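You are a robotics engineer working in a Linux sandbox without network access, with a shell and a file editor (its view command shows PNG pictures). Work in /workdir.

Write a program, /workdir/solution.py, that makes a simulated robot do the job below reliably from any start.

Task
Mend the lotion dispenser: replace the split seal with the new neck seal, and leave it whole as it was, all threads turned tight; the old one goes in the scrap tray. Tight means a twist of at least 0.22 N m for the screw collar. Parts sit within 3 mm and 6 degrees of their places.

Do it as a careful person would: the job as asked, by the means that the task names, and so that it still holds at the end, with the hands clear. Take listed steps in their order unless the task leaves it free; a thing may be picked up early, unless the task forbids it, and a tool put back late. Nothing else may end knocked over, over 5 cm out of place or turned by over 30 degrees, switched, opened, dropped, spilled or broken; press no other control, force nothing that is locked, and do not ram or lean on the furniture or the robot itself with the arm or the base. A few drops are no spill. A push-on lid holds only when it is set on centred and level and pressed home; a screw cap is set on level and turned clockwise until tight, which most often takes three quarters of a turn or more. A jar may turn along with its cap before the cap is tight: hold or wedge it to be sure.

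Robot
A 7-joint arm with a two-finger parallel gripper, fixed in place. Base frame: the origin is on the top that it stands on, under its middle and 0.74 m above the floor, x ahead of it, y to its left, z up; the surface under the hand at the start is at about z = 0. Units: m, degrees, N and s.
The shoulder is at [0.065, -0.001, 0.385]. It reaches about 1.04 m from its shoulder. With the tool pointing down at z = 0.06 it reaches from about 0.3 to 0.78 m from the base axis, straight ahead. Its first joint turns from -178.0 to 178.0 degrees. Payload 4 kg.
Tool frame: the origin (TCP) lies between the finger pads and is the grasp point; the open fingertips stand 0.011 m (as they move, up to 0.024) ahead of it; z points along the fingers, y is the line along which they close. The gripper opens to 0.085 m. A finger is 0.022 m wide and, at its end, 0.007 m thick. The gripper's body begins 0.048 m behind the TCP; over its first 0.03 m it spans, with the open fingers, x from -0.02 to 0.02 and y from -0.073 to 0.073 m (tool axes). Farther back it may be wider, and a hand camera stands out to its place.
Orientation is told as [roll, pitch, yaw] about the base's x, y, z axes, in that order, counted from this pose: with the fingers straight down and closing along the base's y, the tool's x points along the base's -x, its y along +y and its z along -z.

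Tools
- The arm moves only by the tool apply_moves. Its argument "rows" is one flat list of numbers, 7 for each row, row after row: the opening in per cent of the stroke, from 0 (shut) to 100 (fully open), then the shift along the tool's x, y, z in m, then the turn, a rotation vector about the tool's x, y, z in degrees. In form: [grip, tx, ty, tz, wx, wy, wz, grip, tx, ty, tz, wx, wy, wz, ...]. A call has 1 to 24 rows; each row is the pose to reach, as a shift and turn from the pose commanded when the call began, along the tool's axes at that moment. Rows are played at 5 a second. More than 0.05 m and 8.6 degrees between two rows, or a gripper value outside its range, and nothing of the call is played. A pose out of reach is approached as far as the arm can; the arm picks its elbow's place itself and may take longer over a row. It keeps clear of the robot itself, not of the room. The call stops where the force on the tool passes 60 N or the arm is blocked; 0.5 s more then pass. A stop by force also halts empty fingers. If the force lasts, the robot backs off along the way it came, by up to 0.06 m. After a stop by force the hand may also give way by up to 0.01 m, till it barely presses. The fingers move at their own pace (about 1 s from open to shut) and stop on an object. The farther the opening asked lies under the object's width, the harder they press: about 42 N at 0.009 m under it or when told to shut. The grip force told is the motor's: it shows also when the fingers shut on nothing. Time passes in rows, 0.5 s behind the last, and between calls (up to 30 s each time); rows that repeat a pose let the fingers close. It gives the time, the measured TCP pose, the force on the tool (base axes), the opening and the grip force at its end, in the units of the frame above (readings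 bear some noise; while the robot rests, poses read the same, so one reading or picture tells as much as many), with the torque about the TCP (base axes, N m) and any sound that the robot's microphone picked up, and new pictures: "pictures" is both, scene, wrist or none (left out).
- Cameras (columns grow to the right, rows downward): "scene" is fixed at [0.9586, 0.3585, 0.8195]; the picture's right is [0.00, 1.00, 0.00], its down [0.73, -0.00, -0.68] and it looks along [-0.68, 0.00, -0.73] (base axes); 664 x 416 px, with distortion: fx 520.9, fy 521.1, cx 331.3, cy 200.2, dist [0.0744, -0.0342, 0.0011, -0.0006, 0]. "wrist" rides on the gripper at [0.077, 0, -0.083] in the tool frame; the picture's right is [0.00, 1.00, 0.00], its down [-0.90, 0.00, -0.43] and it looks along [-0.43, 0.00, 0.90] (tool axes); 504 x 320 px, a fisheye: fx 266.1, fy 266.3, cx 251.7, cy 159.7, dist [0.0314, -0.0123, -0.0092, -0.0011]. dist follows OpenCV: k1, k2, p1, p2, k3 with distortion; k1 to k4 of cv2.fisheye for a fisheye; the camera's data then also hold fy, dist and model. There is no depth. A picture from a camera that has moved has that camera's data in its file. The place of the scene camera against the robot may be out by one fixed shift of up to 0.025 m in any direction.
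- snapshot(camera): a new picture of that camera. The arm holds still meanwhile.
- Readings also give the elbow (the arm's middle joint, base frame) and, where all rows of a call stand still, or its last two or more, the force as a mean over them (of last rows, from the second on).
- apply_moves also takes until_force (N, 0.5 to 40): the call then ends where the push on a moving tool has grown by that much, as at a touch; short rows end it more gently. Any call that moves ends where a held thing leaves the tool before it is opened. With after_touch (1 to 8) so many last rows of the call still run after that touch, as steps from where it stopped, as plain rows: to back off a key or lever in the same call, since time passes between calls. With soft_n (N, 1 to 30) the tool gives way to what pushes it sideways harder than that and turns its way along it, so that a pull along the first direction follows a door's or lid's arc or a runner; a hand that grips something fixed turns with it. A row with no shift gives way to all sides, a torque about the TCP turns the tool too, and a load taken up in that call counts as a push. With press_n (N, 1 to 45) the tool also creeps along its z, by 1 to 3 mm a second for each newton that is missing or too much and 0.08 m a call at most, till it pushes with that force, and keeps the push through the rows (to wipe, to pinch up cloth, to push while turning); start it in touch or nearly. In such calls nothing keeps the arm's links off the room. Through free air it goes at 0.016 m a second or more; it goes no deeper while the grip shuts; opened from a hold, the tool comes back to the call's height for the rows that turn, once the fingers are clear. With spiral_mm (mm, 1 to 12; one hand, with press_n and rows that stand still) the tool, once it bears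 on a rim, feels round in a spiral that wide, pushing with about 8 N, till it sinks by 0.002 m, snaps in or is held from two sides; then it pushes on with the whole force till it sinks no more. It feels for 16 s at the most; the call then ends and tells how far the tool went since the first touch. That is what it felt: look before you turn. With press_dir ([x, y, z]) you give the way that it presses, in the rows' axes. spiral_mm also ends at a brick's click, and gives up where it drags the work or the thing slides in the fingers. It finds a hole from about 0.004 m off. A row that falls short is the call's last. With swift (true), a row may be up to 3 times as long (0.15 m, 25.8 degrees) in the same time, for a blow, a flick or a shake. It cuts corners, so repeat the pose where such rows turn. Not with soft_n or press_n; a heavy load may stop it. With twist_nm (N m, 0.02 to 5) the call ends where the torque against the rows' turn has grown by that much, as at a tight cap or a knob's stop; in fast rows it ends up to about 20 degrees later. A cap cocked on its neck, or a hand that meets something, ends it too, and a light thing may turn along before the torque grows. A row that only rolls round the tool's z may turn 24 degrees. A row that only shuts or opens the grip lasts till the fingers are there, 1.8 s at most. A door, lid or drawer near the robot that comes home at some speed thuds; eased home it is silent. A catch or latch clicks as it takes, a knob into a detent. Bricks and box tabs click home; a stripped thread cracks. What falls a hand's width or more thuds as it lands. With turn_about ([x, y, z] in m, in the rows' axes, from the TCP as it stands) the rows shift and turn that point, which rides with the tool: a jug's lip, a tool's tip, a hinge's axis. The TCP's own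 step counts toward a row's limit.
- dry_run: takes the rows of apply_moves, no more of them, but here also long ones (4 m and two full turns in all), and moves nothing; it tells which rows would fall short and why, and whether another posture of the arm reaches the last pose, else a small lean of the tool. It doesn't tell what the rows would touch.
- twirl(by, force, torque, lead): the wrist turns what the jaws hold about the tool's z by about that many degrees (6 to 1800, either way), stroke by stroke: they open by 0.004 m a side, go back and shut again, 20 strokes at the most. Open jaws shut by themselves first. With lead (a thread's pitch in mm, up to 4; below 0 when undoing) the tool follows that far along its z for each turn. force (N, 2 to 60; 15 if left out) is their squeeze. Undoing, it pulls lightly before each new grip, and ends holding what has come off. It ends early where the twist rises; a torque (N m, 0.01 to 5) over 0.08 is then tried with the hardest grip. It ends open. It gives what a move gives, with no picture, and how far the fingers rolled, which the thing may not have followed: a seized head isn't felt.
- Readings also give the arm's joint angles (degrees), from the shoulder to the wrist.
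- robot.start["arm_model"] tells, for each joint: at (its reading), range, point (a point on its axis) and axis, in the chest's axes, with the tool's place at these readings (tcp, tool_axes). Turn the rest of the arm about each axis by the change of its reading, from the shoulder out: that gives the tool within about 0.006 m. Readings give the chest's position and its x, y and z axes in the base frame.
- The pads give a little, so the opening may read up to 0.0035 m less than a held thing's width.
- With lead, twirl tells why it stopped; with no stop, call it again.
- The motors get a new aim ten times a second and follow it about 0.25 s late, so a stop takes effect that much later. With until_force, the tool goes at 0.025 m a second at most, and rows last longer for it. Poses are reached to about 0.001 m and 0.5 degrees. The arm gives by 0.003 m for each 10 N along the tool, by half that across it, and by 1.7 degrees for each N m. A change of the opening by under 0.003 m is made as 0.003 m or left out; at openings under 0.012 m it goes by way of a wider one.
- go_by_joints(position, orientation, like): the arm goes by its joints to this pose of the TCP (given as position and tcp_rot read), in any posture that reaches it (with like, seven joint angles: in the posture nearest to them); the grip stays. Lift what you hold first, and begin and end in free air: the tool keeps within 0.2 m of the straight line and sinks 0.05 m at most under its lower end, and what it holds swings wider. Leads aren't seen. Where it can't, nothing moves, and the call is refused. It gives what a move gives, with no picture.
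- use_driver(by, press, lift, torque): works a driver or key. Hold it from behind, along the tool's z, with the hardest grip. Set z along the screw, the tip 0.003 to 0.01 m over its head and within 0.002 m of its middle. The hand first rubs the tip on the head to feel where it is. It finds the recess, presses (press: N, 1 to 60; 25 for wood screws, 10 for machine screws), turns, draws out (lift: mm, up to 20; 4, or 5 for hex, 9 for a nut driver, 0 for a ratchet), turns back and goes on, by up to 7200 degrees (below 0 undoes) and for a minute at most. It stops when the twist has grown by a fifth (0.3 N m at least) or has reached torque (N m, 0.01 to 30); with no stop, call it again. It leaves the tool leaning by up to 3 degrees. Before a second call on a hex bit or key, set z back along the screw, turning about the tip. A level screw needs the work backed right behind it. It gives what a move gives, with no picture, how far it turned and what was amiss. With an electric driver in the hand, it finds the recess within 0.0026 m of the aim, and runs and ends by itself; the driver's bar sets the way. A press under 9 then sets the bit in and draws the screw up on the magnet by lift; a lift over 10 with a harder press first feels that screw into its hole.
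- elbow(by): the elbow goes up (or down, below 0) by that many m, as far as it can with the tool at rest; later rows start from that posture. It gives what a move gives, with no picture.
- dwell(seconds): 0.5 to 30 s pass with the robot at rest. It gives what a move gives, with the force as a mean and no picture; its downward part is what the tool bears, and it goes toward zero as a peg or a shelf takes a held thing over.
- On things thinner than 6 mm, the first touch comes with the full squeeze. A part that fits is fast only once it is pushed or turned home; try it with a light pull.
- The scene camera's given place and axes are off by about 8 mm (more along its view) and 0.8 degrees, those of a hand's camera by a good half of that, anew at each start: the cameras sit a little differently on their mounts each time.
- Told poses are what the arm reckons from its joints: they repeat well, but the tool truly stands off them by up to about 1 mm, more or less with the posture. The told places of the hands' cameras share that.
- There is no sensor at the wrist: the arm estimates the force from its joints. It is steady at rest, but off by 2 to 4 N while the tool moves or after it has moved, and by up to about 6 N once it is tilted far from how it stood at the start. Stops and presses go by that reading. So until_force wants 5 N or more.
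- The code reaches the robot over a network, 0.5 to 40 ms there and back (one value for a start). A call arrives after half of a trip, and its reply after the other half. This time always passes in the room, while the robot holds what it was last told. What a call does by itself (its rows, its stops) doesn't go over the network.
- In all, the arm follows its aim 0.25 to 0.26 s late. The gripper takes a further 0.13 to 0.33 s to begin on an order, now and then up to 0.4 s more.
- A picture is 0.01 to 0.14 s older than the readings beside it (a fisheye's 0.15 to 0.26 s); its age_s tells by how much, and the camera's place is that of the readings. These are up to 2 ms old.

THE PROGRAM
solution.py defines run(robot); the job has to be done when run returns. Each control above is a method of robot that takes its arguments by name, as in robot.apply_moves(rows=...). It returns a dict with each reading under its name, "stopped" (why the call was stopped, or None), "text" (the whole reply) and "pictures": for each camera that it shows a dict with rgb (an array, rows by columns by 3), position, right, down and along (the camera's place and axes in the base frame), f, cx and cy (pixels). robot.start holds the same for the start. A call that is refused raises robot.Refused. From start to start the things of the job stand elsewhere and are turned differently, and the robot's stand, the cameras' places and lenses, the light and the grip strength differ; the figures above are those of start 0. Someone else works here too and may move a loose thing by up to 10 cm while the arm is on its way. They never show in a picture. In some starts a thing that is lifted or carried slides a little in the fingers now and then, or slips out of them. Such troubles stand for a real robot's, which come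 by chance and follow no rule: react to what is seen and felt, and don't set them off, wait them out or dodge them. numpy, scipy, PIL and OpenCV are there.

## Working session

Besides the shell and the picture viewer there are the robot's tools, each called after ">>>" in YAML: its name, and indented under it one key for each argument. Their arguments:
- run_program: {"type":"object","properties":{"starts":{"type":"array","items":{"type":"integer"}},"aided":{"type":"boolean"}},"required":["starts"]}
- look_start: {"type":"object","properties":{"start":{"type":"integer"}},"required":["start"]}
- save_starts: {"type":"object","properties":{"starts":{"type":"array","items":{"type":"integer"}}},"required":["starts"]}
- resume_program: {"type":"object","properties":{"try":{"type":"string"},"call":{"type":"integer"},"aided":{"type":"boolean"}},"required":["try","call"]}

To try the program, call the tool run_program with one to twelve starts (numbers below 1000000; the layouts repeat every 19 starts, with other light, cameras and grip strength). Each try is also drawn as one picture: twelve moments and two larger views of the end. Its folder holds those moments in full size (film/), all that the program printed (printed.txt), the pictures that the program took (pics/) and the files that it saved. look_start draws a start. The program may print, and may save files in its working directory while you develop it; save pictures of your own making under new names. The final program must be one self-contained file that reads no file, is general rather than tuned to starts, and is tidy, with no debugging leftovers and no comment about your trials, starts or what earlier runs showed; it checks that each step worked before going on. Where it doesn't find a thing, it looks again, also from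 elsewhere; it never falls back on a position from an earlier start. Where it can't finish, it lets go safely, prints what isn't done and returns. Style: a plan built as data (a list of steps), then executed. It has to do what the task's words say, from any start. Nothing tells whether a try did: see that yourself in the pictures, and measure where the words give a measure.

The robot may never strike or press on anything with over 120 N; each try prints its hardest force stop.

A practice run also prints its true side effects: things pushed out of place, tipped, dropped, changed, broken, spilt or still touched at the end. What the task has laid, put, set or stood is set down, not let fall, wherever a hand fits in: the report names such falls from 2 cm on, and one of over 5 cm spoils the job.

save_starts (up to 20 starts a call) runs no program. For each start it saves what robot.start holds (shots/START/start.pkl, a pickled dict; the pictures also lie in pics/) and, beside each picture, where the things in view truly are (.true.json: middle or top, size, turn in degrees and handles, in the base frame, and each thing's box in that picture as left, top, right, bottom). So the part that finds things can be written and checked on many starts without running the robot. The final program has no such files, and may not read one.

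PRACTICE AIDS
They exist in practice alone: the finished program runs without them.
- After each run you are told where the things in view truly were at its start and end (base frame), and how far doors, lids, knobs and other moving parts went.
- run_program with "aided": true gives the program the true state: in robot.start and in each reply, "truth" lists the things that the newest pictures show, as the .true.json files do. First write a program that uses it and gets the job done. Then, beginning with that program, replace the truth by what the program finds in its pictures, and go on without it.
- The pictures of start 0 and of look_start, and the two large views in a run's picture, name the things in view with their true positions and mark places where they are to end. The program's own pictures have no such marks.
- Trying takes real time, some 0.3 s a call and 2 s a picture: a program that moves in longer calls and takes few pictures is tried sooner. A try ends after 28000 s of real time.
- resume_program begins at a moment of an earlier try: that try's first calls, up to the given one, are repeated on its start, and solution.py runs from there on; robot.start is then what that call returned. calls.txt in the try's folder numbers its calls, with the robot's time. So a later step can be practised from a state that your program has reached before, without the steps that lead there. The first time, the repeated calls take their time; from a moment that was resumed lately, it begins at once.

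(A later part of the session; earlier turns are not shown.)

```bash
cd /workdir && cat build.sh && wc -l src/*.py && cat src/a_vis.py
```

```text
#!/bin/bash
cd /workdir; cat src/[a-e]_*.py > solution.py; for x in "$@"; do cat src/$x.py >> solution.py; done; python3 -c "import ast;ast.parse(open('solution.py').read())"; wc -l solution.py
  475 src/a_vis.py
   95 src/b_room.py
  142 src/c_arm.py
  480 src/d_job.py
   25 src/y_drop.py
   62 src/z_dev.py
 1279 total
from collections import namedtuple

import cv2
import numpy as np
from scipy.spatial import cKDTree
from scipy.spatial.transform import Rotation

MM = 0.001
X, Y, UP = np.eye(3)


# ---------------------------------------------------------------- geometry

def turn(vector):
    """Rotation matrix of a rotation vector in degrees."""
    return Rotation.from_rotvec(np.array(vector, float), degrees=True).as_matrix()


def turn_of(matrix):
    return Rotation.from_matrix(matrix).as_rotvec(degrees=True)


def unit(v):
    return v / np.maximum(np.linalg.norm(v, axis=-1, keepdims=True), 1e-12)


def wrap(angle):
    return (angle + 180) % 360 - 180


def heading(v):
    return np.degrees(np.arctan2(v[1], v[0]))


def angle_between(a, b):
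    return np.degrees(np.arctan2(np.linalg.norm(np.cross(a, b)), np.dot(a, b)))


def swing(a, b):
    """The least rotation that takes direction a to direction b."""
    axis = np.cross(a, b)
    if np.linalg.norm(axis) < 1e-9:
        axis = np.cross(a, X if abs(a[0]) < 0.9 else Y)
    return turn(unit(axis) * angle_between(a, b))


def spin(r, z, phi):
    """Points at radius r and height z, turned by phi (radians) about the z axis."""
    r, z, phi = np.broadcast_arrays(r, z, phi)
    return np.c_[r * np.cos(phi), r * np.sin(phi), z]


class Pose:
    """A rigid placement: rotation R, then shift p."""

    def __init__(self, p=(0, 0, 0), R=np.eye(3)):
        self.p, self.R = np.array(p, float), np.array(R, float)

    def __mul__(self, other):
        return Pose(self.apply(other.p), self.R @ other.R)

    def inverse(self):
        return Pose(-self.p @ self.R, self.R.T)

    def apply(self, points):
        return points @ self.R.T + self.p

    def local(self, points):
        return (points - self.p) @ self.R

    def shifted(self, by):
        return Pose(self.p + by, self.R)

    def turned(self, R, about):
        return Pose(about + R @ (self.p - about), R @ self.R)

    @property
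    def axis(self):
        return self.R[:, 2]

    @property
    def tilt(self):
        return angle_between(self.axis, UP)

    @property
    def yaw(self):
        return heading(self.R[:, 0])


def upright(p, z=None, yaw=0.0):
    return Pose([p[0], p[1], p[2] if z is None else z], turn(UP * yaw))


# ---------------------------------------------------------------- shapes of the things

class Lathe:
    """A solid of revolution, or one spread out into a rounded block.
    The outline is (radius, height) in mm, counter-clockwise."""
    CELL = 0.25 * MM

    def __init__(self, outline, colour, place=Pose(), spread=(0, 0), rims=True):
        self.outline, self.spread = np.array(outline, float) * MM, np.array(spread, float) * MM
        self.colour, self.place, self.rims = colour, place, rims
        side = np.roll(self.outline, -1, 0) - self.outline
        self.normals = unit(np.c_[side[:, 1], -side[:, 0]])
        self.low = self.outline[:, 1].min() - 2 * MM
        cells = (self.outline - [0, self.low]) / self.CELL
        mask = np.zeros((int(cells[:, 1].max()) + 8, int(cells[:, 0].max()) + 8), np.uint8)
        cv2.fillPoly(mask, [np.round(cells).astype(np.int32)], 1)
        self.mask = cv2.erode(mask, np.ones((5, 5), np.uint8)) > 0

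    def contains(self, points):
        q = self.place.local(points)
        flat = np.maximum(abs(q[..., :2]) - self.spread, 0)
        column, row = np.hypot(flat[..., 0], flat[..., 1]) / self.CELL, (q[..., 2] - self.low) / self.CELL
        return self.mask[np.clip(row + 0.5, 0, self.mask.shape[0] - 1).astype(int),
                         np.clip(column + 0.5, 0, self.mask.shape[1] - 1).astype(int)]

    def around(self, r, z, gap):
        """Points on the rim (r, z), and the direction in which each faces."""
        a, b = self.spread
        knots = np.cumsum([0] + [2 * b, np.pi * r / 2, 2 * a, np.pi * r / 2] * 2)
        s = np.linspace(0, knots[-1], max(8, int(knots[-1] / gap)), endpoint=False)
        phi = np.interp(s, knots, np.array([0, 0, 1, 1, 2, 2, 3, 3, 4]) * np.pi / 2)
        x = np.interp(s, knots, [a, a, a, -a, -a, -a, -a, a, a])
        y = np.interp(s, knots, [-b, b, b, b, b, -b, -b, -b, -b])
        return spin(r, z, phi) + np.c_[x, y, 0 * s], phi

    def edges(self, eye, gap):
        """Edge points facing an eye: place, tangent, outward normal, and whether it is outline."""
        eye = self.place.local(eye)
        found = [np.zeros((0, 10))]
        for i, (r, z) in enumerate(self.outline):
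            before, after = self.normals[i - 1], self.normals[i]
            if r > 0 and self.rims:
                at, phi = self.around(r, z, gap)
                a, b = (np.sum(spin(*n, phi) * (eye - at), 1) > 0 for n in (before, after))
                convex = before[0] * after[1] > before[1] * after[0]
                keep = (a != b) & convex | a & b & (before @ after < 0.7)
                found.append(np.c_[at, spin(1, 0, phi + np.pi / 2), spin(*(before + after), phi), a != b][keep])
            r2, z2 = self.outline[(i + 1) % len(self.outline)]
            if after[0] > 0.2 and not self.spread.any():
                cos = (after[0] * r - after[1] * (eye[2] - z)) / (after[0] * np.hypot(*eye[:2]) + 1e-12)
                count = int(np.hypot(r2 - r, z2 - z) / gap + 0.5)
                if abs(cos) < 1 and count:
                    s = np.tile((np.arange(count) + 0.5) / count, 2)
                    phi = np.arctan2(eye[1], eye[0]) + np.arccos(cos) * np.repeat([1, -1], count)
                    found.append(np.c_[spin(r + s * (r2 - r), z + s * (z2 - z), phi),
                                       unit(spin(r2 - r, z2 - z, phi)), spin(*after, phi), s > 0])
        e = np.vstack(found)
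        return self.place.apply(e[:, :3]), e[:, 3:6] @ self.place.R.T, e[:, 6:9] @ self.place.R.T, e[:, 9] > 0

    def skin(self, gap):
        """Points all over the surface."""
        rims = [np.linspace(a, b, int(np.linalg.norm(b - a) / gap) + 1, endpoint=False)
                for a, b in zip(self.outline, np.roll(self.outline, -1, 0))]
        (a, b), top = self.spread, self.outline[self.outline[:, 0] == 0, 1].max(initial=0)
        lid = np.mgrid[-a:a:gap, -b:b:gap, 0:1].reshape(3, -1).T + top * UP
        return self.place.apply(np.vstack([self.around(r, z, gap)[0] for r, z in np.vstack(rims)] + [lid]))


def rod(a, b, radius, colour, rims=True):
    """A round bar between two points given in mm."""
    a, b = np.array(a, float), np.array(b, float)
    length = np.linalg.norm(b - a)
    place = Pose(a * MM, swing(UP, unit(b - a)))
    return Lathe([(0, 0), (radius, 0), (radius, length), (0, length)], colour, place, rims=rims)


SEAL = [(13.9, 0), (18, 0), (18, 6), (22.7, 6), (22.7, 16), (13.9, 16)]
SHAPES = {
    'head': [Lathe([(0, 12), (4.8, 12), (4.8, 0), (13, 0), (13, 20), (11.7, 22), (0, 22)], 'green'),
             rod((10, 0, 16), (43, 0, 16), 4, 'green', rims=False), rod((43, 0, 16), (50.5, 0, 11), 4, 'green')],
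    'collar': [Lathe([(24, 0), (28, 0), (28.2, 28.3), (12, 28.3), (12, 26), (24, 26)], 'green')],
    'pump': [Lathe([(0, -94), (3, -94), (3, -52), (12, -42), (12, 0), (21.7, 0), (21.7, 3), (11, 3), (11, 27),
                    (5, 27), (5, 33), (7.5, 33), (7.5, 35), (5, 35), (5, 47), (0, 47)], 'white')],
    'old seal': [Lathe(SEAL, 'black')],
    'new seal': [Lathe(SEAL, 'red')],
    'stand': [Lathe([(0, 0), (34.5, 0), (34.5, 4), (20, 4), (20, 102), (14, 102), (14, 4), (0, 4)], 'blue')],
    'neck': [Lathe([(19, 110), (23, 110), (23, 133), (19, 133)], 'cream')],
    'bottle': [Lathe([(0, 5), (20, 5), (20, 95), (18.5, 103), (14, 109), (8, 113.5), (0, 115)], 'cream', spread=(45, 35))],
    'nest': [Lathe([(1, 0), (12, 0), (12, 20), (1, 20)], 'blue', spread=(67, 57))],
    'tray': [Lathe([(0, 0), (9, 0), (12, 22), (9.5, 22), (7, 4), (0, 4)], 'yellow', spread=(43, 33))],
}


# ---------------------------------------------------------------- pictures

def ramp(x, low, high):
    return np.clip((x - low) / (high - low), 0, 1)


class Camera:
    """What is learnt of one camera: how it sits on its mount, and how it shows the grey table."""

    def __init__(self):
        self.mount, self.grey = Pose(), None


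class View:
    """One picture, with where the hand was when it was taken."""

    def __init__(self, picture, camera, hand=None, opening=0.085):
        self.camera, self.hand, self.opening = camera, hand, opening
        self.fisheye, self.dist = picture['model'] == 'fisheye', np.array(picture['dist'], float)
        self.focal, self.centre = np.array([picture['f'], picture['fy']]), np.array([picture['cx'], picture['cy']])
        axes = np.column_stack([picture['right'], picture['down'], picture['along']])
        self.told = Pose(picture['position'], Rotation.from_matrix(axes).as_matrix())
        rgb = np.asarray(picture['rgb']).astype(np.float32)
        self.size = np.array(rgb.shape[1::-1])
        self.tone = np.sqrt(cv2.GaussianBlur(rgb, (0, 0), 0.6) + 10)
        log = np.log(cv2.GaussianBlur(rgb, (0, 0), 0.9) + 6)
        self.light = log.mean(2)
        self.chroma = log[..., [0, 2]] - log[..., [1]]
        self.maps = {}

    @property
    def eye(self):
        return self.told * self.camera.mount

    def learn_grey(self):
        self.camera.grey = np.median(self.chroma[self.light > np.median(self.light)], axis=0)

    def colour(self, name):
        """How much each pixel looks like that colour, from 0 to 1."""
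        if name not in self.maps:
            a, b = np.moveaxis(self.chroma - self.camera.grey, 2, 0)
            light = self.light - np.percentile(self.light, 75)
            self.maps[name] = np.float32({
                'green': lambda: ramp(-a - 1.5 * np.maximum(b, 0) - 0.3 * np.minimum(b, 0), 0.1, 0.3) * ramp(-a, 0.05, 0.15),
                'red': lambda: ramp(a + 0.4 * np.minimum(b, 0), 0.2, 0.45),
                'yellow': lambda: ramp(-b, 0.42, 0.62) * ramp(a, 0, 0.08) * ramp(-a - 0.5 * b, -0.1, 0.05),
                'blue': lambda: ramp(b - a, 0.1, 0.2) * ramp(b, 0, 0.06) * ramp(-light, 0.1, 0.3),
                'black': lambda: ramp(-light, 0.6, 0.95) * ramp(-np.hypot(a, b), -0.4, -0.25),
                'cream': lambda: ramp(-b, 0.04, 0.1) * ramp(b, -0.4, -0.3) * ramp(a, -0.12, -0.05) * ramp(light, -0.5, -0.25),
                'white': lambda: ramp(self.light - cv2.medianBlur(np.uint8(self.light * 45), 41) / 45, 0.03, 0.15)
                * ramp(-np.hypot(a, b), -0.14, -0.08),
            }[name]())
        return self.maps[name]

    def project(self, points, eye=None):
        x, y, z = np.moveaxis((eye or self.eye).local(points), -1, 0)
        k = self.dist
        if self.fisheye:
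            r = np.maximum(np.hypot(x, y), 1e-12)
            angle = np.arctan2(r, z)
            scale = angle * np.polyval(np.r_[k[::-1], 1], np.minimum(angle, 1.3) ** 2) / r
            flat = x * scale, y * scale
        else:
            x, y = x / np.maximum(z, 1e-3), y / np.maximum(z, 1e-3)
            r2 = np.minimum(x * x + y * y, 1.0)
            scale = 1 + r2 * (k[0] + r2 * (k[1] + r2 * k[4]))
            flat = (x * scale + 2 * k[2] * x * y + k[3] * (r2 + 2 * x * x),
                    y * scale + 2 * k[3] * x * y + k[2] * (r2 + 2 * y * y))
        return self.centre + self.focal * np.stack(flat, -1)

    def on_level(self, pixels, z):
        """Where the rays through these pixels meet the level z."""
        matrix = np.array([[self.focal[0], 0, self.centre[0]], [0, self.focal[1], self.centre[1]], [0, 0, 1]])
        undistort = cv2.fisheye.undistortPoints if self.fisheye else cv2.undistortPoints
        flat = undistort(np.array(pixels, float).reshape(-1, 1, 2), matrix, self.dist).reshape(-1, 2)
        ray = np.c_[flat, np.ones(len(flat))] @ self.eye.R.T
        return self.eye.p + ray * ((z - self.eye.p[2]) / np.minimum(ray[:, 2], -1e-3))[:, None]

    def shows(self, pixels, margin=3):
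        return np.all((pixels > margin) & (pixels < self.size - 1 - margin), axis=-1)

    def in_fingers(self, points):
        x, y, z = np.moveaxis(self.hand.local(points), -1, 0)
        tip, half = fingertip(self.opening), self.opening / 2
        pad = (abs(x) < 0.0125) & (abs(y) > half - 0.001) & (abs(y) < half + 0.010) & (z < tip + 0.001)
        link = (abs(x) < 0.015) & (abs(y) > half + 0.002) & (abs(y) < half + 0.02 + 0.9 * (tip - 0.02 - z)) & (z < tip - 0.016)
        return pad | link | (abs(x) < 0.021) & (abs(y) < 0.075) & (z < tip - 0.043) & ((abs(y) > half - 0.004) | (z < -0.046))


def sample(image, pixels):
    pixels = np.float32(pixels)
    return cv2.remap(image, pixels[..., 0], pixels[..., 1], cv2.INTER_LINEAR, borderMode=cv2.BORDER_REPLICATE)


def fingertip(opening):
    """How far the fingertips stand ahead of the TCP at this opening."""
    return np.sqrt(0.0575 ** 2 - (0.037 - (0.085 - opening) / 2) ** 2) - 0.033


# ---------------------------------------------------------------- fitting shapes to pictures

class Body:
    """A thing at a pose. slack: how far it may be off, in mm along and degrees about the given axes."""

    def __init__(self, name, pose, slack=(0,) * 6, axes=np.eye(3), pivot=(0, 0, 0)):
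        self.name, self.shape, self.start, self.axes = name, SHAPES[name], pose, axes
        self.slack, self.offset, self.pivot = np.array(slack, float), np.zeros(6), pose.apply(np.array(pivot, float))

    def at(self, offset):
        return self.start.turned(turn(self.axes @ offset[3:]), self.pivot).shifted(self.axes @ offset[:3] * MM)

    @property
    def pose(self):
        return self.at(self.offset)

    def contains(self, points):
        local = self.pose.local(points)
        return np.any([piece.contains(local) for piece in self.shape], axis=0)


RAY_STEPS = np.r_[np.arange(1, 12, 1.0), np.arange(12, 40, 2.0), np.arange(40, 170, 5.0)][:, None] * MM


class Trace:
    """The edges that a body should show in a view."""

    def __init__(self, view, body, others=(), spacing=3.0):
        pose, eye = body.pose, view.eye.p
        gap = spacing * np.linalg.norm(pose.p - eye) / view.focal[0]
        at, along, out, outline = (np.concatenate(e) for e in zip(*(s.edges(pose.local(eye), gap) for s in body.shape)))
        world = pose.apply(at)
        pixels = view.project(world)
        toward = eye - world
        ray = world[:, None] + unit(toward)[:, None] * np.minimum(RAY_STEPS, np.linalg.norm(toward, axis=1)[:, None, None])
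        own = ~body.contains(ray).any(1) & (world[:, 2] > -2 * MM)
        seen = own & view.shows(pixels)
        for other in others:
            if other is not body:
                seen &= ~other.contains(ray).any(1)
        if view.hand is not None:
            seen &= ~view.in_fingers(ray).any(1)
        self.share = seen.sum() / max(own.sum(), 1)
        self.at, self.pixels, world = at[seen], pixels[seen], world[seen]
        tangent = unit(view.project(world + along[seen] @ pose.R.T * 1e-4) - self.pixels)
        normal = np.c_[tangent[:, 1], -tangent[:, 0]]
        outward = out[seen] @ pose.R.T * 1e-4
        self.normal = normal * np.sign(np.sum(normal * (view.project(world + outward) - self.pixels), 1) + 1e-12)[:, None]
        self.outline = outline[seen]
        self.view, self.body = view, body

    def across(self, image, offsets):
        return sample(image, self.pixels[:, None] + self.normal[:, None] * np.asarray(offsets, float)[:, None])

    def contrast(self, offsets):
        """Edge strength along each normal."""
        step = self.across(self.view.tone, offsets + 0.6) - self.across(self.view.tone, offsets - 0.6)
        return np.sqrt(np.mean(step ** 2, axis=2))

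    def coloured(self, offsets):
        """Whether the body's colour lies just inside each place on its outline."""
        colour = self.body.shape[0].colour
        if colour in ('white', 'cream'):
            return np.ones((len(self.at), len(offsets)))
        return np.where(self.outline[:, None], self.across(self.view.colour(colour), offsets - 2), 1)

    def score(self):
        """The share of the outline that the picture bears out."""
        if self.outline.sum() < 8:
            return 0.0
        strength = self.contrast(np.arange(-3, 3.1, 0.5))
        near = strength[:, 4:9].max(1)
        sharp = ramp(near, 0.1, 0.25) * ramp(near / (strength.max(1) + 1e-6), 0.6, 0.95)
        return float(np.mean((sharp * self.coloured(np.array([-0.5, 0.5])).max(1))[self.outline]))

    def pull(self, reach):
        """For each point, how far along its normal the picture's edge lies, and how sure that is."""
        offsets = np.linspace(-1, 1, 41) * (2.5 * reach + 1)
        strength = self.contrast(offsets)
        crest = (strength[:, 1:-1] >= strength[:, :-2]) & (strength[:, 1:-1] > strength[:, 2:])
        a, b, c = strength[:, :-2], strength[:, 1:-1], strength[:, 2:]
        place = offsets[1:-1] + (offsets[1] - offsets[0]) * 0.5 * (a - c) / np.minimum(a - 2 * b + c, -1e-9) * crest
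        weight = crest * b ** 2 / (b ** 2 + 0.3 ** 2) * np.sqrt(b) * np.exp(-0.5 * (place / reach) ** 2)
        weight *= 0.1 + 0.9 * self.coloured(offsets[1:-1])
        total = weight.sum(1) + 1e-9
        mean = (weight * place).sum(1) / total
        spread = (weight * (place - mean[:, None]) ** 2).sum(1) / total
        return mean, total / (total + 0.25) / (spread + 0.3 + 0.15 * reach ** 2)


def fit(bodies, views, reaches=(3, 2, 1.5, 1, 0.8, 0.8), calibrate=False):
    """Moves the bodies, within their slack, till their edges lie on those in the views."""
    movers = [b for b in bodies if b.slack.any()]
    camera = views[0].camera
    slack = np.concatenate([b.slack for b in movers] + [np.array([6, 6, 6, 1, 1, 1]) * calibrate])
    free, mount = slack > 0, np.r_[camera.mount.p / MM, turn_of(camera.mount.R)]
    nudges = np.eye(6) * 0.05
    for reach in reaches:
        state = np.concatenate([b.offset for b in movers] + [mount])
        normal = np.diag(1 / np.maximum(slack, 1e-6) ** 2)
        right = -normal @ state
        for view in views:
            for i, body in enumerate(movers):
                trace = Trace(view, body, bodies)
                if len(trace.at) < 5:
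                    continue
                miss, weight = trace.pull(reach)
                slope = np.zeros((len(miss), len(slack)))
                for k in np.flatnonzero(body.slack):
                    moved = view.project(body.at(body.offset + nudges[k]).apply(trace.at))
                    slope[:, 6 * i + k] = np.sum((moved - trace.pixels) * trace.normal, 1) / 0.05
                for k in range(6 * calibrate):
                    m = mount + nudges[k]
                    moved = view.project(body.pose.apply(trace.at), view.told * Pose(m[:3] * MM, turn(m[3:])))
                    slope[:, k - 6] = np.sum((moved - trace.pixels) * trace.normal, 1) / 0.05
                normal += slope.T @ (slope * weight[:, None]) / 4
                right += slope.T @ (weight * miss) / 4
        state[free] += np.linalg.solve(normal[np.ix_(free, free)], right[free])
        for i, body in enumerate(movers):
            body.offset = state[6 * i:6 * i + 6]
        if calibrate:
            mount = state[-6:]
            camera.mount = Pose(mount[:3] * MM, turn(mount[3:]))


def match(body, views, others=()):
    """How well a body is borne out, over the views that show enough of it."""
    traces = [Trace(view, body, others) for view in views]
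    traces = [t for t in traces if t.share > 0.25]
    return np.average([t.score() for t in traces], weights=[t.share for t in traces]) if traces else 0.0


def best_fit(guesses, views, others=(), reaches=(4, 3, 2, 1.5, 1, 0.8, 0.8)):
    """Fits each guess and gives the best of them with its score."""
    for body in guesses:
        fit([body, *others], views, reaches)
    return max(((body, match(body, views, others)) for body in guesses), key=lambda pair: pair[1])


def ring(radius, z, count=8):
    return spin(radius * MM, z * MM, np.arange(count) * 2 * np.pi / count)


# Colours that an upright thing shows (weight above 0) or does not show (below 0) around its axis.
PROBES = {
    'dispenser': [('green', 1, ring(18, 138)), ('green', 1, ring(6, 189)), ('green', -1, ring(48, 120)),
                  ('green', -1, ring(30, 215)), ('blue', 2, ring(78, 12, 16))],
    'stand': [('blue', 1, ring(27, 4)), ('blue', 1, ring(10, 45)), ('blue', 1, ring(17, 100)),
              ('blue', -1, ring(48, 0)), ('blue', -1, ring(33, 102))],
    'tray': [('yellow', 1, ring(38, 15, 12)), ('yellow', 1, ring(18, 4)), ('yellow', -2, ring(78, 10, 16))],
    'new seal': [('red', 2, ring(18, 14, 12)), ('red', -1, ring(3, 8)), ('red', -2, ring(33, 8, 12))],
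}


def probe(name, views, places):
    """Ranks places on the table by how much they look like a thing in the views that show them."""
    total, count = 0, 0
    for view in views:
        middle = places + PROBES[name][0][2].mean(0)
        shown = view.shows(view.project(middle), 8)
        if view.hand is not None:
            ray = middle[:, None] + unit(view.eye.p - middle)[:, None] * (
                np.linalg.norm(view.eye.p - middle, axis=1)[:, None, None] - np.linspace(0.07, 0.15, 12)[:, None])
            shown &= ~view.in_fingers(ray).any(1)
        count += shown
        for colour, weight, points in PROBES[name]:
            total += weight * shown * sample(view.colour(colour), view.project(places[:, None] + points)).mean(1)
    return total / np.maximum(count, 1) * (1 - 0.15 / np.maximum(count, 1))


def candidates(name, views, least):
    """Likely places of an upright thing, the likeliest first."""
    colour, _, points = PROBES[name][0]
    places = [np.zeros((0, 3))]
    for view in views:
        pixels = np.argwhere(view.colour(colour) > 0.5)[:, ::-1]
        if len(pixels):
            places.append(view.on_level(pixels, points[0, 2]) * [1, 1, 0])
    places = np.unique(np.round(np.vstack(places) / 0.004), axis=0)
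    near = np.mgrid[-4:5:4, -4:5:4, 0:1].reshape(3, -1).T
    places = np.unique((places[:, None] + near).reshape(-1, 3), axis=0) * 0.004
    places = places[(np.linalg.norm(places, axis=1) < 1.0) & (np.linalg.norm(places, axis=1) > 0.15)]
    if not len(places):
        return []
    scores = np.concatenate([probe(name, views, part) for part in np.array_split(places, len(places) // 8000 + 1)])
    found = []
    while len(found) < 4 and scores.max() > least:
        found.append(places[scores.argmax()])
        scores[np.linalg.norm(places - found[-1], axis=1) < 0.05] = -np.inf
    return found
```

```bash
cd /workdir && cat src/b_room.py src/c_arm.py
```

```text
# ---------------------------------------------------------------- the room

def disc(radius):
    return cv2.getStructuringElement(cv2.MORPH_ELLIPSE, (2 * radius + 1,) * 2)


def block(x, y, z, gap):
    """Points on the faces of a box."""
    axes = [np.linspace(*side, max(2, int(np.ceil((side[1] - side[0]) / gap)) + 1)) for side in (x, y, z)]
    points = np.stack(np.meshgrid(*axes), -1).reshape(-1, 3)
    return points[np.any((points == points.min(0)) | (points == points.max(0)), axis=1)]


def hand_points(opening):
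    """The hand's surface in the tool frame: x, y, z and the room that each point wants."""
    tip, half = fingertip(opening), opening / 2
    finger = [(block((-0.011, 0.011), (half, half + 0.007), (tip - 0.04, tip), 0.006), 0.001),
              (block((-0.013, 0.013), (half + 0.007, half + 0.018), (tip - 0.045, tip - 0.019), 0.009), 0.003)]
    pieces = finger + [(points * [1, -1, 1], room) for points, room in finger]
    pieces += [(block((-0.02, 0.02), (-0.073, 0.073), (-0.078, -0.045), 0.016), 0.006),
               (block((0.04, 0.098), (-0.02, 0.02), (-0.115, -0.07), 0.016), 0.008),
               (np.vstack([ring(48, z, 12) for z in range(-330, -70, 25)]), 0.012)]
    return np.vstack([np.c_[points, np.full(len(points), room)] for points, room in pieces])


SKINS = {name: np.vstack([piece.skin(0.004) for piece in shape]) for name, shape in SHAPES.items()}


class Room:
    """Where the things are, and where the table has been seen bare."""
    CELL = 0.005

    def __init__(self):
        self.poses = {}
        self.cells = np.moveaxis(np.mgrid[-200:200, -200:200, 0:1][..., 0], 0, 2) * self.CELL
        self.bare = np.zeros(self.cells.shape[:2], np.uint8)

    def bodies(self, *but):
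        return [Body(name, pose) for name, pose in self.poses.items() if name not in but]

    def index(self, points):
        return tuple(np.clip(np.round(np.atleast_2d(points)[:, :2] / self.CELL).astype(int) + 200, 0, 399).T)

    def note_table(self, view):
        """Wide, even, grey stretches of a picture are bare table."""
        light = cv2.GaussianBlur(view.light, (0, 0), 0.8)
        slope = np.hypot(cv2.Sobel(light, cv2.CV_32F, 1, 0), cv2.Sobel(light, cv2.CV_32F, 0, 1)) / 8
        grey = np.linalg.norm(cv2.GaussianBlur(view.chroma, (0, 0), 1.5) - view.camera.grey, axis=2) < 0.08
        plain = np.uint8(grey & (slope < 0.025) & (light > np.percentile(light, 75) - 0.8))
        count, labels, stats, _ = cv2.connectedComponentsWithStats(cv2.morphologyEx(plain, cv2.MORPH_OPEN, disc(5)))
        wide = (stats[:, cv2.CC_STAT_AREA] > 9000) & (np.arange(count) > 0)
        pixels = view.project(self.cells)
        steep = np.linalg.norm(self.cells - view.eye.p, axis=2) < 2.2 * view.eye.p[2]
        if view.eye.p[2] > 0.25:
            self.bare |= (sample(np.float32(wide[labels]), pixels) > 0.5) & view.shows(pixels) & steep

    def footprint(self, *but):
        mask = np.zeros_like(self.bare)
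        for name, pose in self.poses.items():
            if name not in but:
                mask[self.index(pose.apply(SKINS[name]))] = 1
        return mask

    def table(self):
        """The stretch of table around the bottle that is bare or holds known things only."""
        known = cv2.morphologyEx(self.bare | cv2.dilate(self.footprint(), disc(4)), cv2.MORPH_OPEN, disc(2))
        _, labels = cv2.connectedComponents(known)
        table = np.uint8(labels == labels[self.index(self.poses['bottle'].p)])
        count, labels, stats, _ = cv2.connectedComponentsWithStats(1 - table)
        return table | (stats[:, cv2.CC_STAT_AREA] < 250)[labels]

    def obstacles(self, *but):
        """The known things, and a steep bank on all that is not known to be table."""
        inward = cv2.distanceTransform(1 - self.table(), cv2.DIST_L2, 5) * self.CELL
        bank = (inward > 0) & (inward < 0.3)
        bank[1::2], bank[:, 1::2] = False, False
        points = [self.cells[bank] + np.minimum(1.4 * inward[bank], 0.27)[:, None] * UP]
        return cKDTree(np.vstack(points + [p.apply(SKINS[n]) for n, p in self.poses.items() if n not in but]))

    def free_spot(self, name, near, radius):
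        """The bare spot nearest to a point that has the given room around it, or the roomiest one."""
        room = cv2.distanceTransform(self.table() & (1 - self.footprint(name)), cv2.DIST_L2, 5) * self.CELL
        out = np.linalg.norm(self.cells - SHOULDER * [1, 1, 0], axis=2)
        cost = np.linalg.norm(self.cells - near * [1, 1, 0], axis=2) + 8 * np.maximum(radius - room, 0)
        cost += 8 * np.maximum(abs(out - 0.46) - 0.12, 0)
        return self.cells[np.unravel_index(cost.argmin(), cost.shape)]


def gap(hand, points, obstacles):
    """How much more room than they want these points of the hand have, at the least."""
    world = hand.apply(points[:, :3])
    distance = np.minimum(obstacles.query(world, distance_upper_bound=0.06)[0], 0.06)
    return np.min(distance - points[:, 3]), np.min(world[:, 2] - points[:, 3])


# ---------------------------------------------------------------- the arm

SHOULDER, UPPER_ARM, FOREARM, HAND_LENGTH = np.array([0.06, 0, 0.385]), 0.4207, 0.3144, 0.3095
DOWN = np.diag([1.0, -1.0, -1.0])  # fingers down, camera on the +x side
STROKE = 0.085


class Trouble(Exception):
    """Something did not go as it should."""


def bearing(point):
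    return heading(point - SHOULDER)


def overhead(point, z, facing):
    return Pose([point[0], point[1], z], turn(UP * facing) @ DOWN)


def wrist_roll(hand):
    """The last joint's angle at a pose with the elbow up, or None where the arm does not reach."""
    wrist = hand.p - HAND_LENGTH * hand.axis - SHOULDER
    span = np.linalg.norm(wrist)
    if not 0.262 < span < 0.705 or np.hypot(*wrist[:2]) < 0.18:
        return None
    side, along = unit(np.cross(UP, wrist)), (UPPER_ARM ** 2 + span ** 2 - FOREARM ** 2) / (2 * span)
    elbow = unit(wrist) * along + np.cross(unit(wrist), side) * np.sqrt(UPPER_ARM ** 2 - along ** 2)
    if angle_between(wrist - elbow, hand.axis) > 112:
        return None
    hinge = np.cross(wrist - elbow, hand.axis)
    hinge = hand.R.T @ (hinge if hinge @ side >= 0 else -hinge)
    return np.degrees(np.arctan2(hinge[0], -hinge[1]))


class Arm:
    """Moves the hand, keeps the last readings and takes pictures."""

    def __init__(self, robot):
        self.robot, self.opening, self.heard = robot, STROKE, ''
        self.cameras = {'scene': Camera(), 'wrist': Camera()}
        self.note(robot.start)

    def note(self, reply, aim=None):
        """Takes in a reply. Rows count from the commanded pose, so that is tracked beside the measured one."""
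        self.reply, self.stopped, self.width = reply, reply.get('stopped') or '', reply['width']
        self.heard += str(reply.get('heard', ''))
        self.hand = Pose(reply['position'], Rotation.from_euler('xyz', reply['tcp_rot'], degrees=True).as_matrix()
                         @ turn(UP * 180) @ DOWN)
        self.fell_short = any('out of reach' in key for key in reply)
        if aim is None or self.stopped or self.fell_short:
            aim = self.hand
        elif np.linalg.norm(reply['contact_force']) < 6:
            error = aim.inverse() * self.hand
            gain = 0.3 if np.linalg.norm(error.p) < 0.0015 else 1
            aim = aim * Pose(gain * error.p, turn(gain * turn_of(error.R)))
        self.aim = aim

    def call(self, control, **arguments):
        try:
            return getattr(self.robot, control)(**arguments)
        except self.robot.Refused as refusal:
            raise Trouble(f'{control} was refused: {refusal}')

    def rows(self, poses):
        steps = [self.aim.inverse() * pose for pose in poses]
        return [float(x) for s in steps for x in (100 * self.opening / STROKE, *s.p, *turn_of(s.R))]

    def play(self, poses, **options):
        self.note(self.call('apply_moves', rows=self.rows(poses), **options), None if 'press_n' in options else poses[-1])

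    def path(self, start, goal, step=0.035, roll=None):
        """Poses on the straight way between two, turning the way round that keeps the wrist in its range."""
        def split(pose):
            lean = swing(-UP, pose.axis)
            facing = heading((lean.T @ pose.R)[:, 0])
            return facing, turn(-UP * facing) @ turn_of(lean)
        (facing0, lean0), (facing1, lean1) = split(start), split(goal)
        roll = self.reply['joint angles'][6] if roll is None else roll
        before = roll + wrap(facing0 - bearing(start.p) - roll) + bearing(start.p)
        spin_by = wrap(facing1 - bearing(goal.p)) + bearing(goal.p) - before
        if abs(wrap(spin_by)) < 30:
            spin_by = wrap(spin_by)
        count = max(np.linalg.norm(goal.p - start.p) / step, (abs(spin_by) + np.linalg.norm(lean1 - lean0)) / 8, 1)
        return [Pose(start.p + s * (goal.p - start.p),
                     turn(UP * (facing0 + s * spin_by)) @ turn(lean0 + s * (lean1 - lean0)) @ DOWN)
                for s in np.linspace(0, 1, int(np.ceil(count)) + 1)[1:]]

    def follow(self, poses, **options):
        for first in range(0, len(poses), 20):
            self.play(poses[first:first + 20], **options)
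            if self.stopped or self.fell_short:
                return

    def move(self, goal, step=0.035):
        """Goes through free air."""
        for _ in range(2):
            self.follow(self.path(self.aim, goal, step))
            if self.stopped:
                raise Trouble(self.stopped)
            if not self.fell_short:
                return
        if np.linalg.norm(self.hand.p - goal.p) > 0.01:
            raise Trouble('the arm does not reach there')

    def feel(self, goal, force=8, step=0.008):
        """Goes slowly until a touch, and gives how far short of the goal that was."""
        for _ in range(3):
            self.follow(self.path(self.aim, goal, step), until_force=force)
            if 'left the tool' not in self.stopped:
                break
        return np.linalg.norm(self.hand.p - goal.p)

    def rise(self, by, step=0.02):
        self.move(self.aim.shifted(by * UP), step)

    def jaws(self, opening):
        if opening != self.opening:
            self.opening = opening
            self.play([self.aim] * 2)

    def twirl(self, **arguments):
        self.note(self.call('twirl', **arguments))

    def settle(self, goal):
        """Goes by the joints to a pose, with the elbow up and the wrist in the middle of its range."""
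        angles = Rotation.from_matrix(goal.R @ DOWN @ turn(UP * 180)).as_euler('xyz', degrees=True)
        self.note(self.call('go_by_joints', position=goal.p.tolist(), orientation=angles.tolist(),
                            like=[float(bearing(goal.p)), 15, 0, 90, 0, 75, 0]))

    def wait(self, seconds):
        self.note(self.call('dwell', seconds=seconds), self.aim)

    def look(self, camera='wrist'):
        """A picture, taken once the arm is at rest."""
        self.wait(0.5)
        picture = self.call('snapshot', camera=camera)['pictures'][camera]
        view = View(picture, self.cameras[camera], self.hand if camera == 'wrist' else None, self.width)
        if view.camera.grey is None:
            view.learn_grey()
        return view
```

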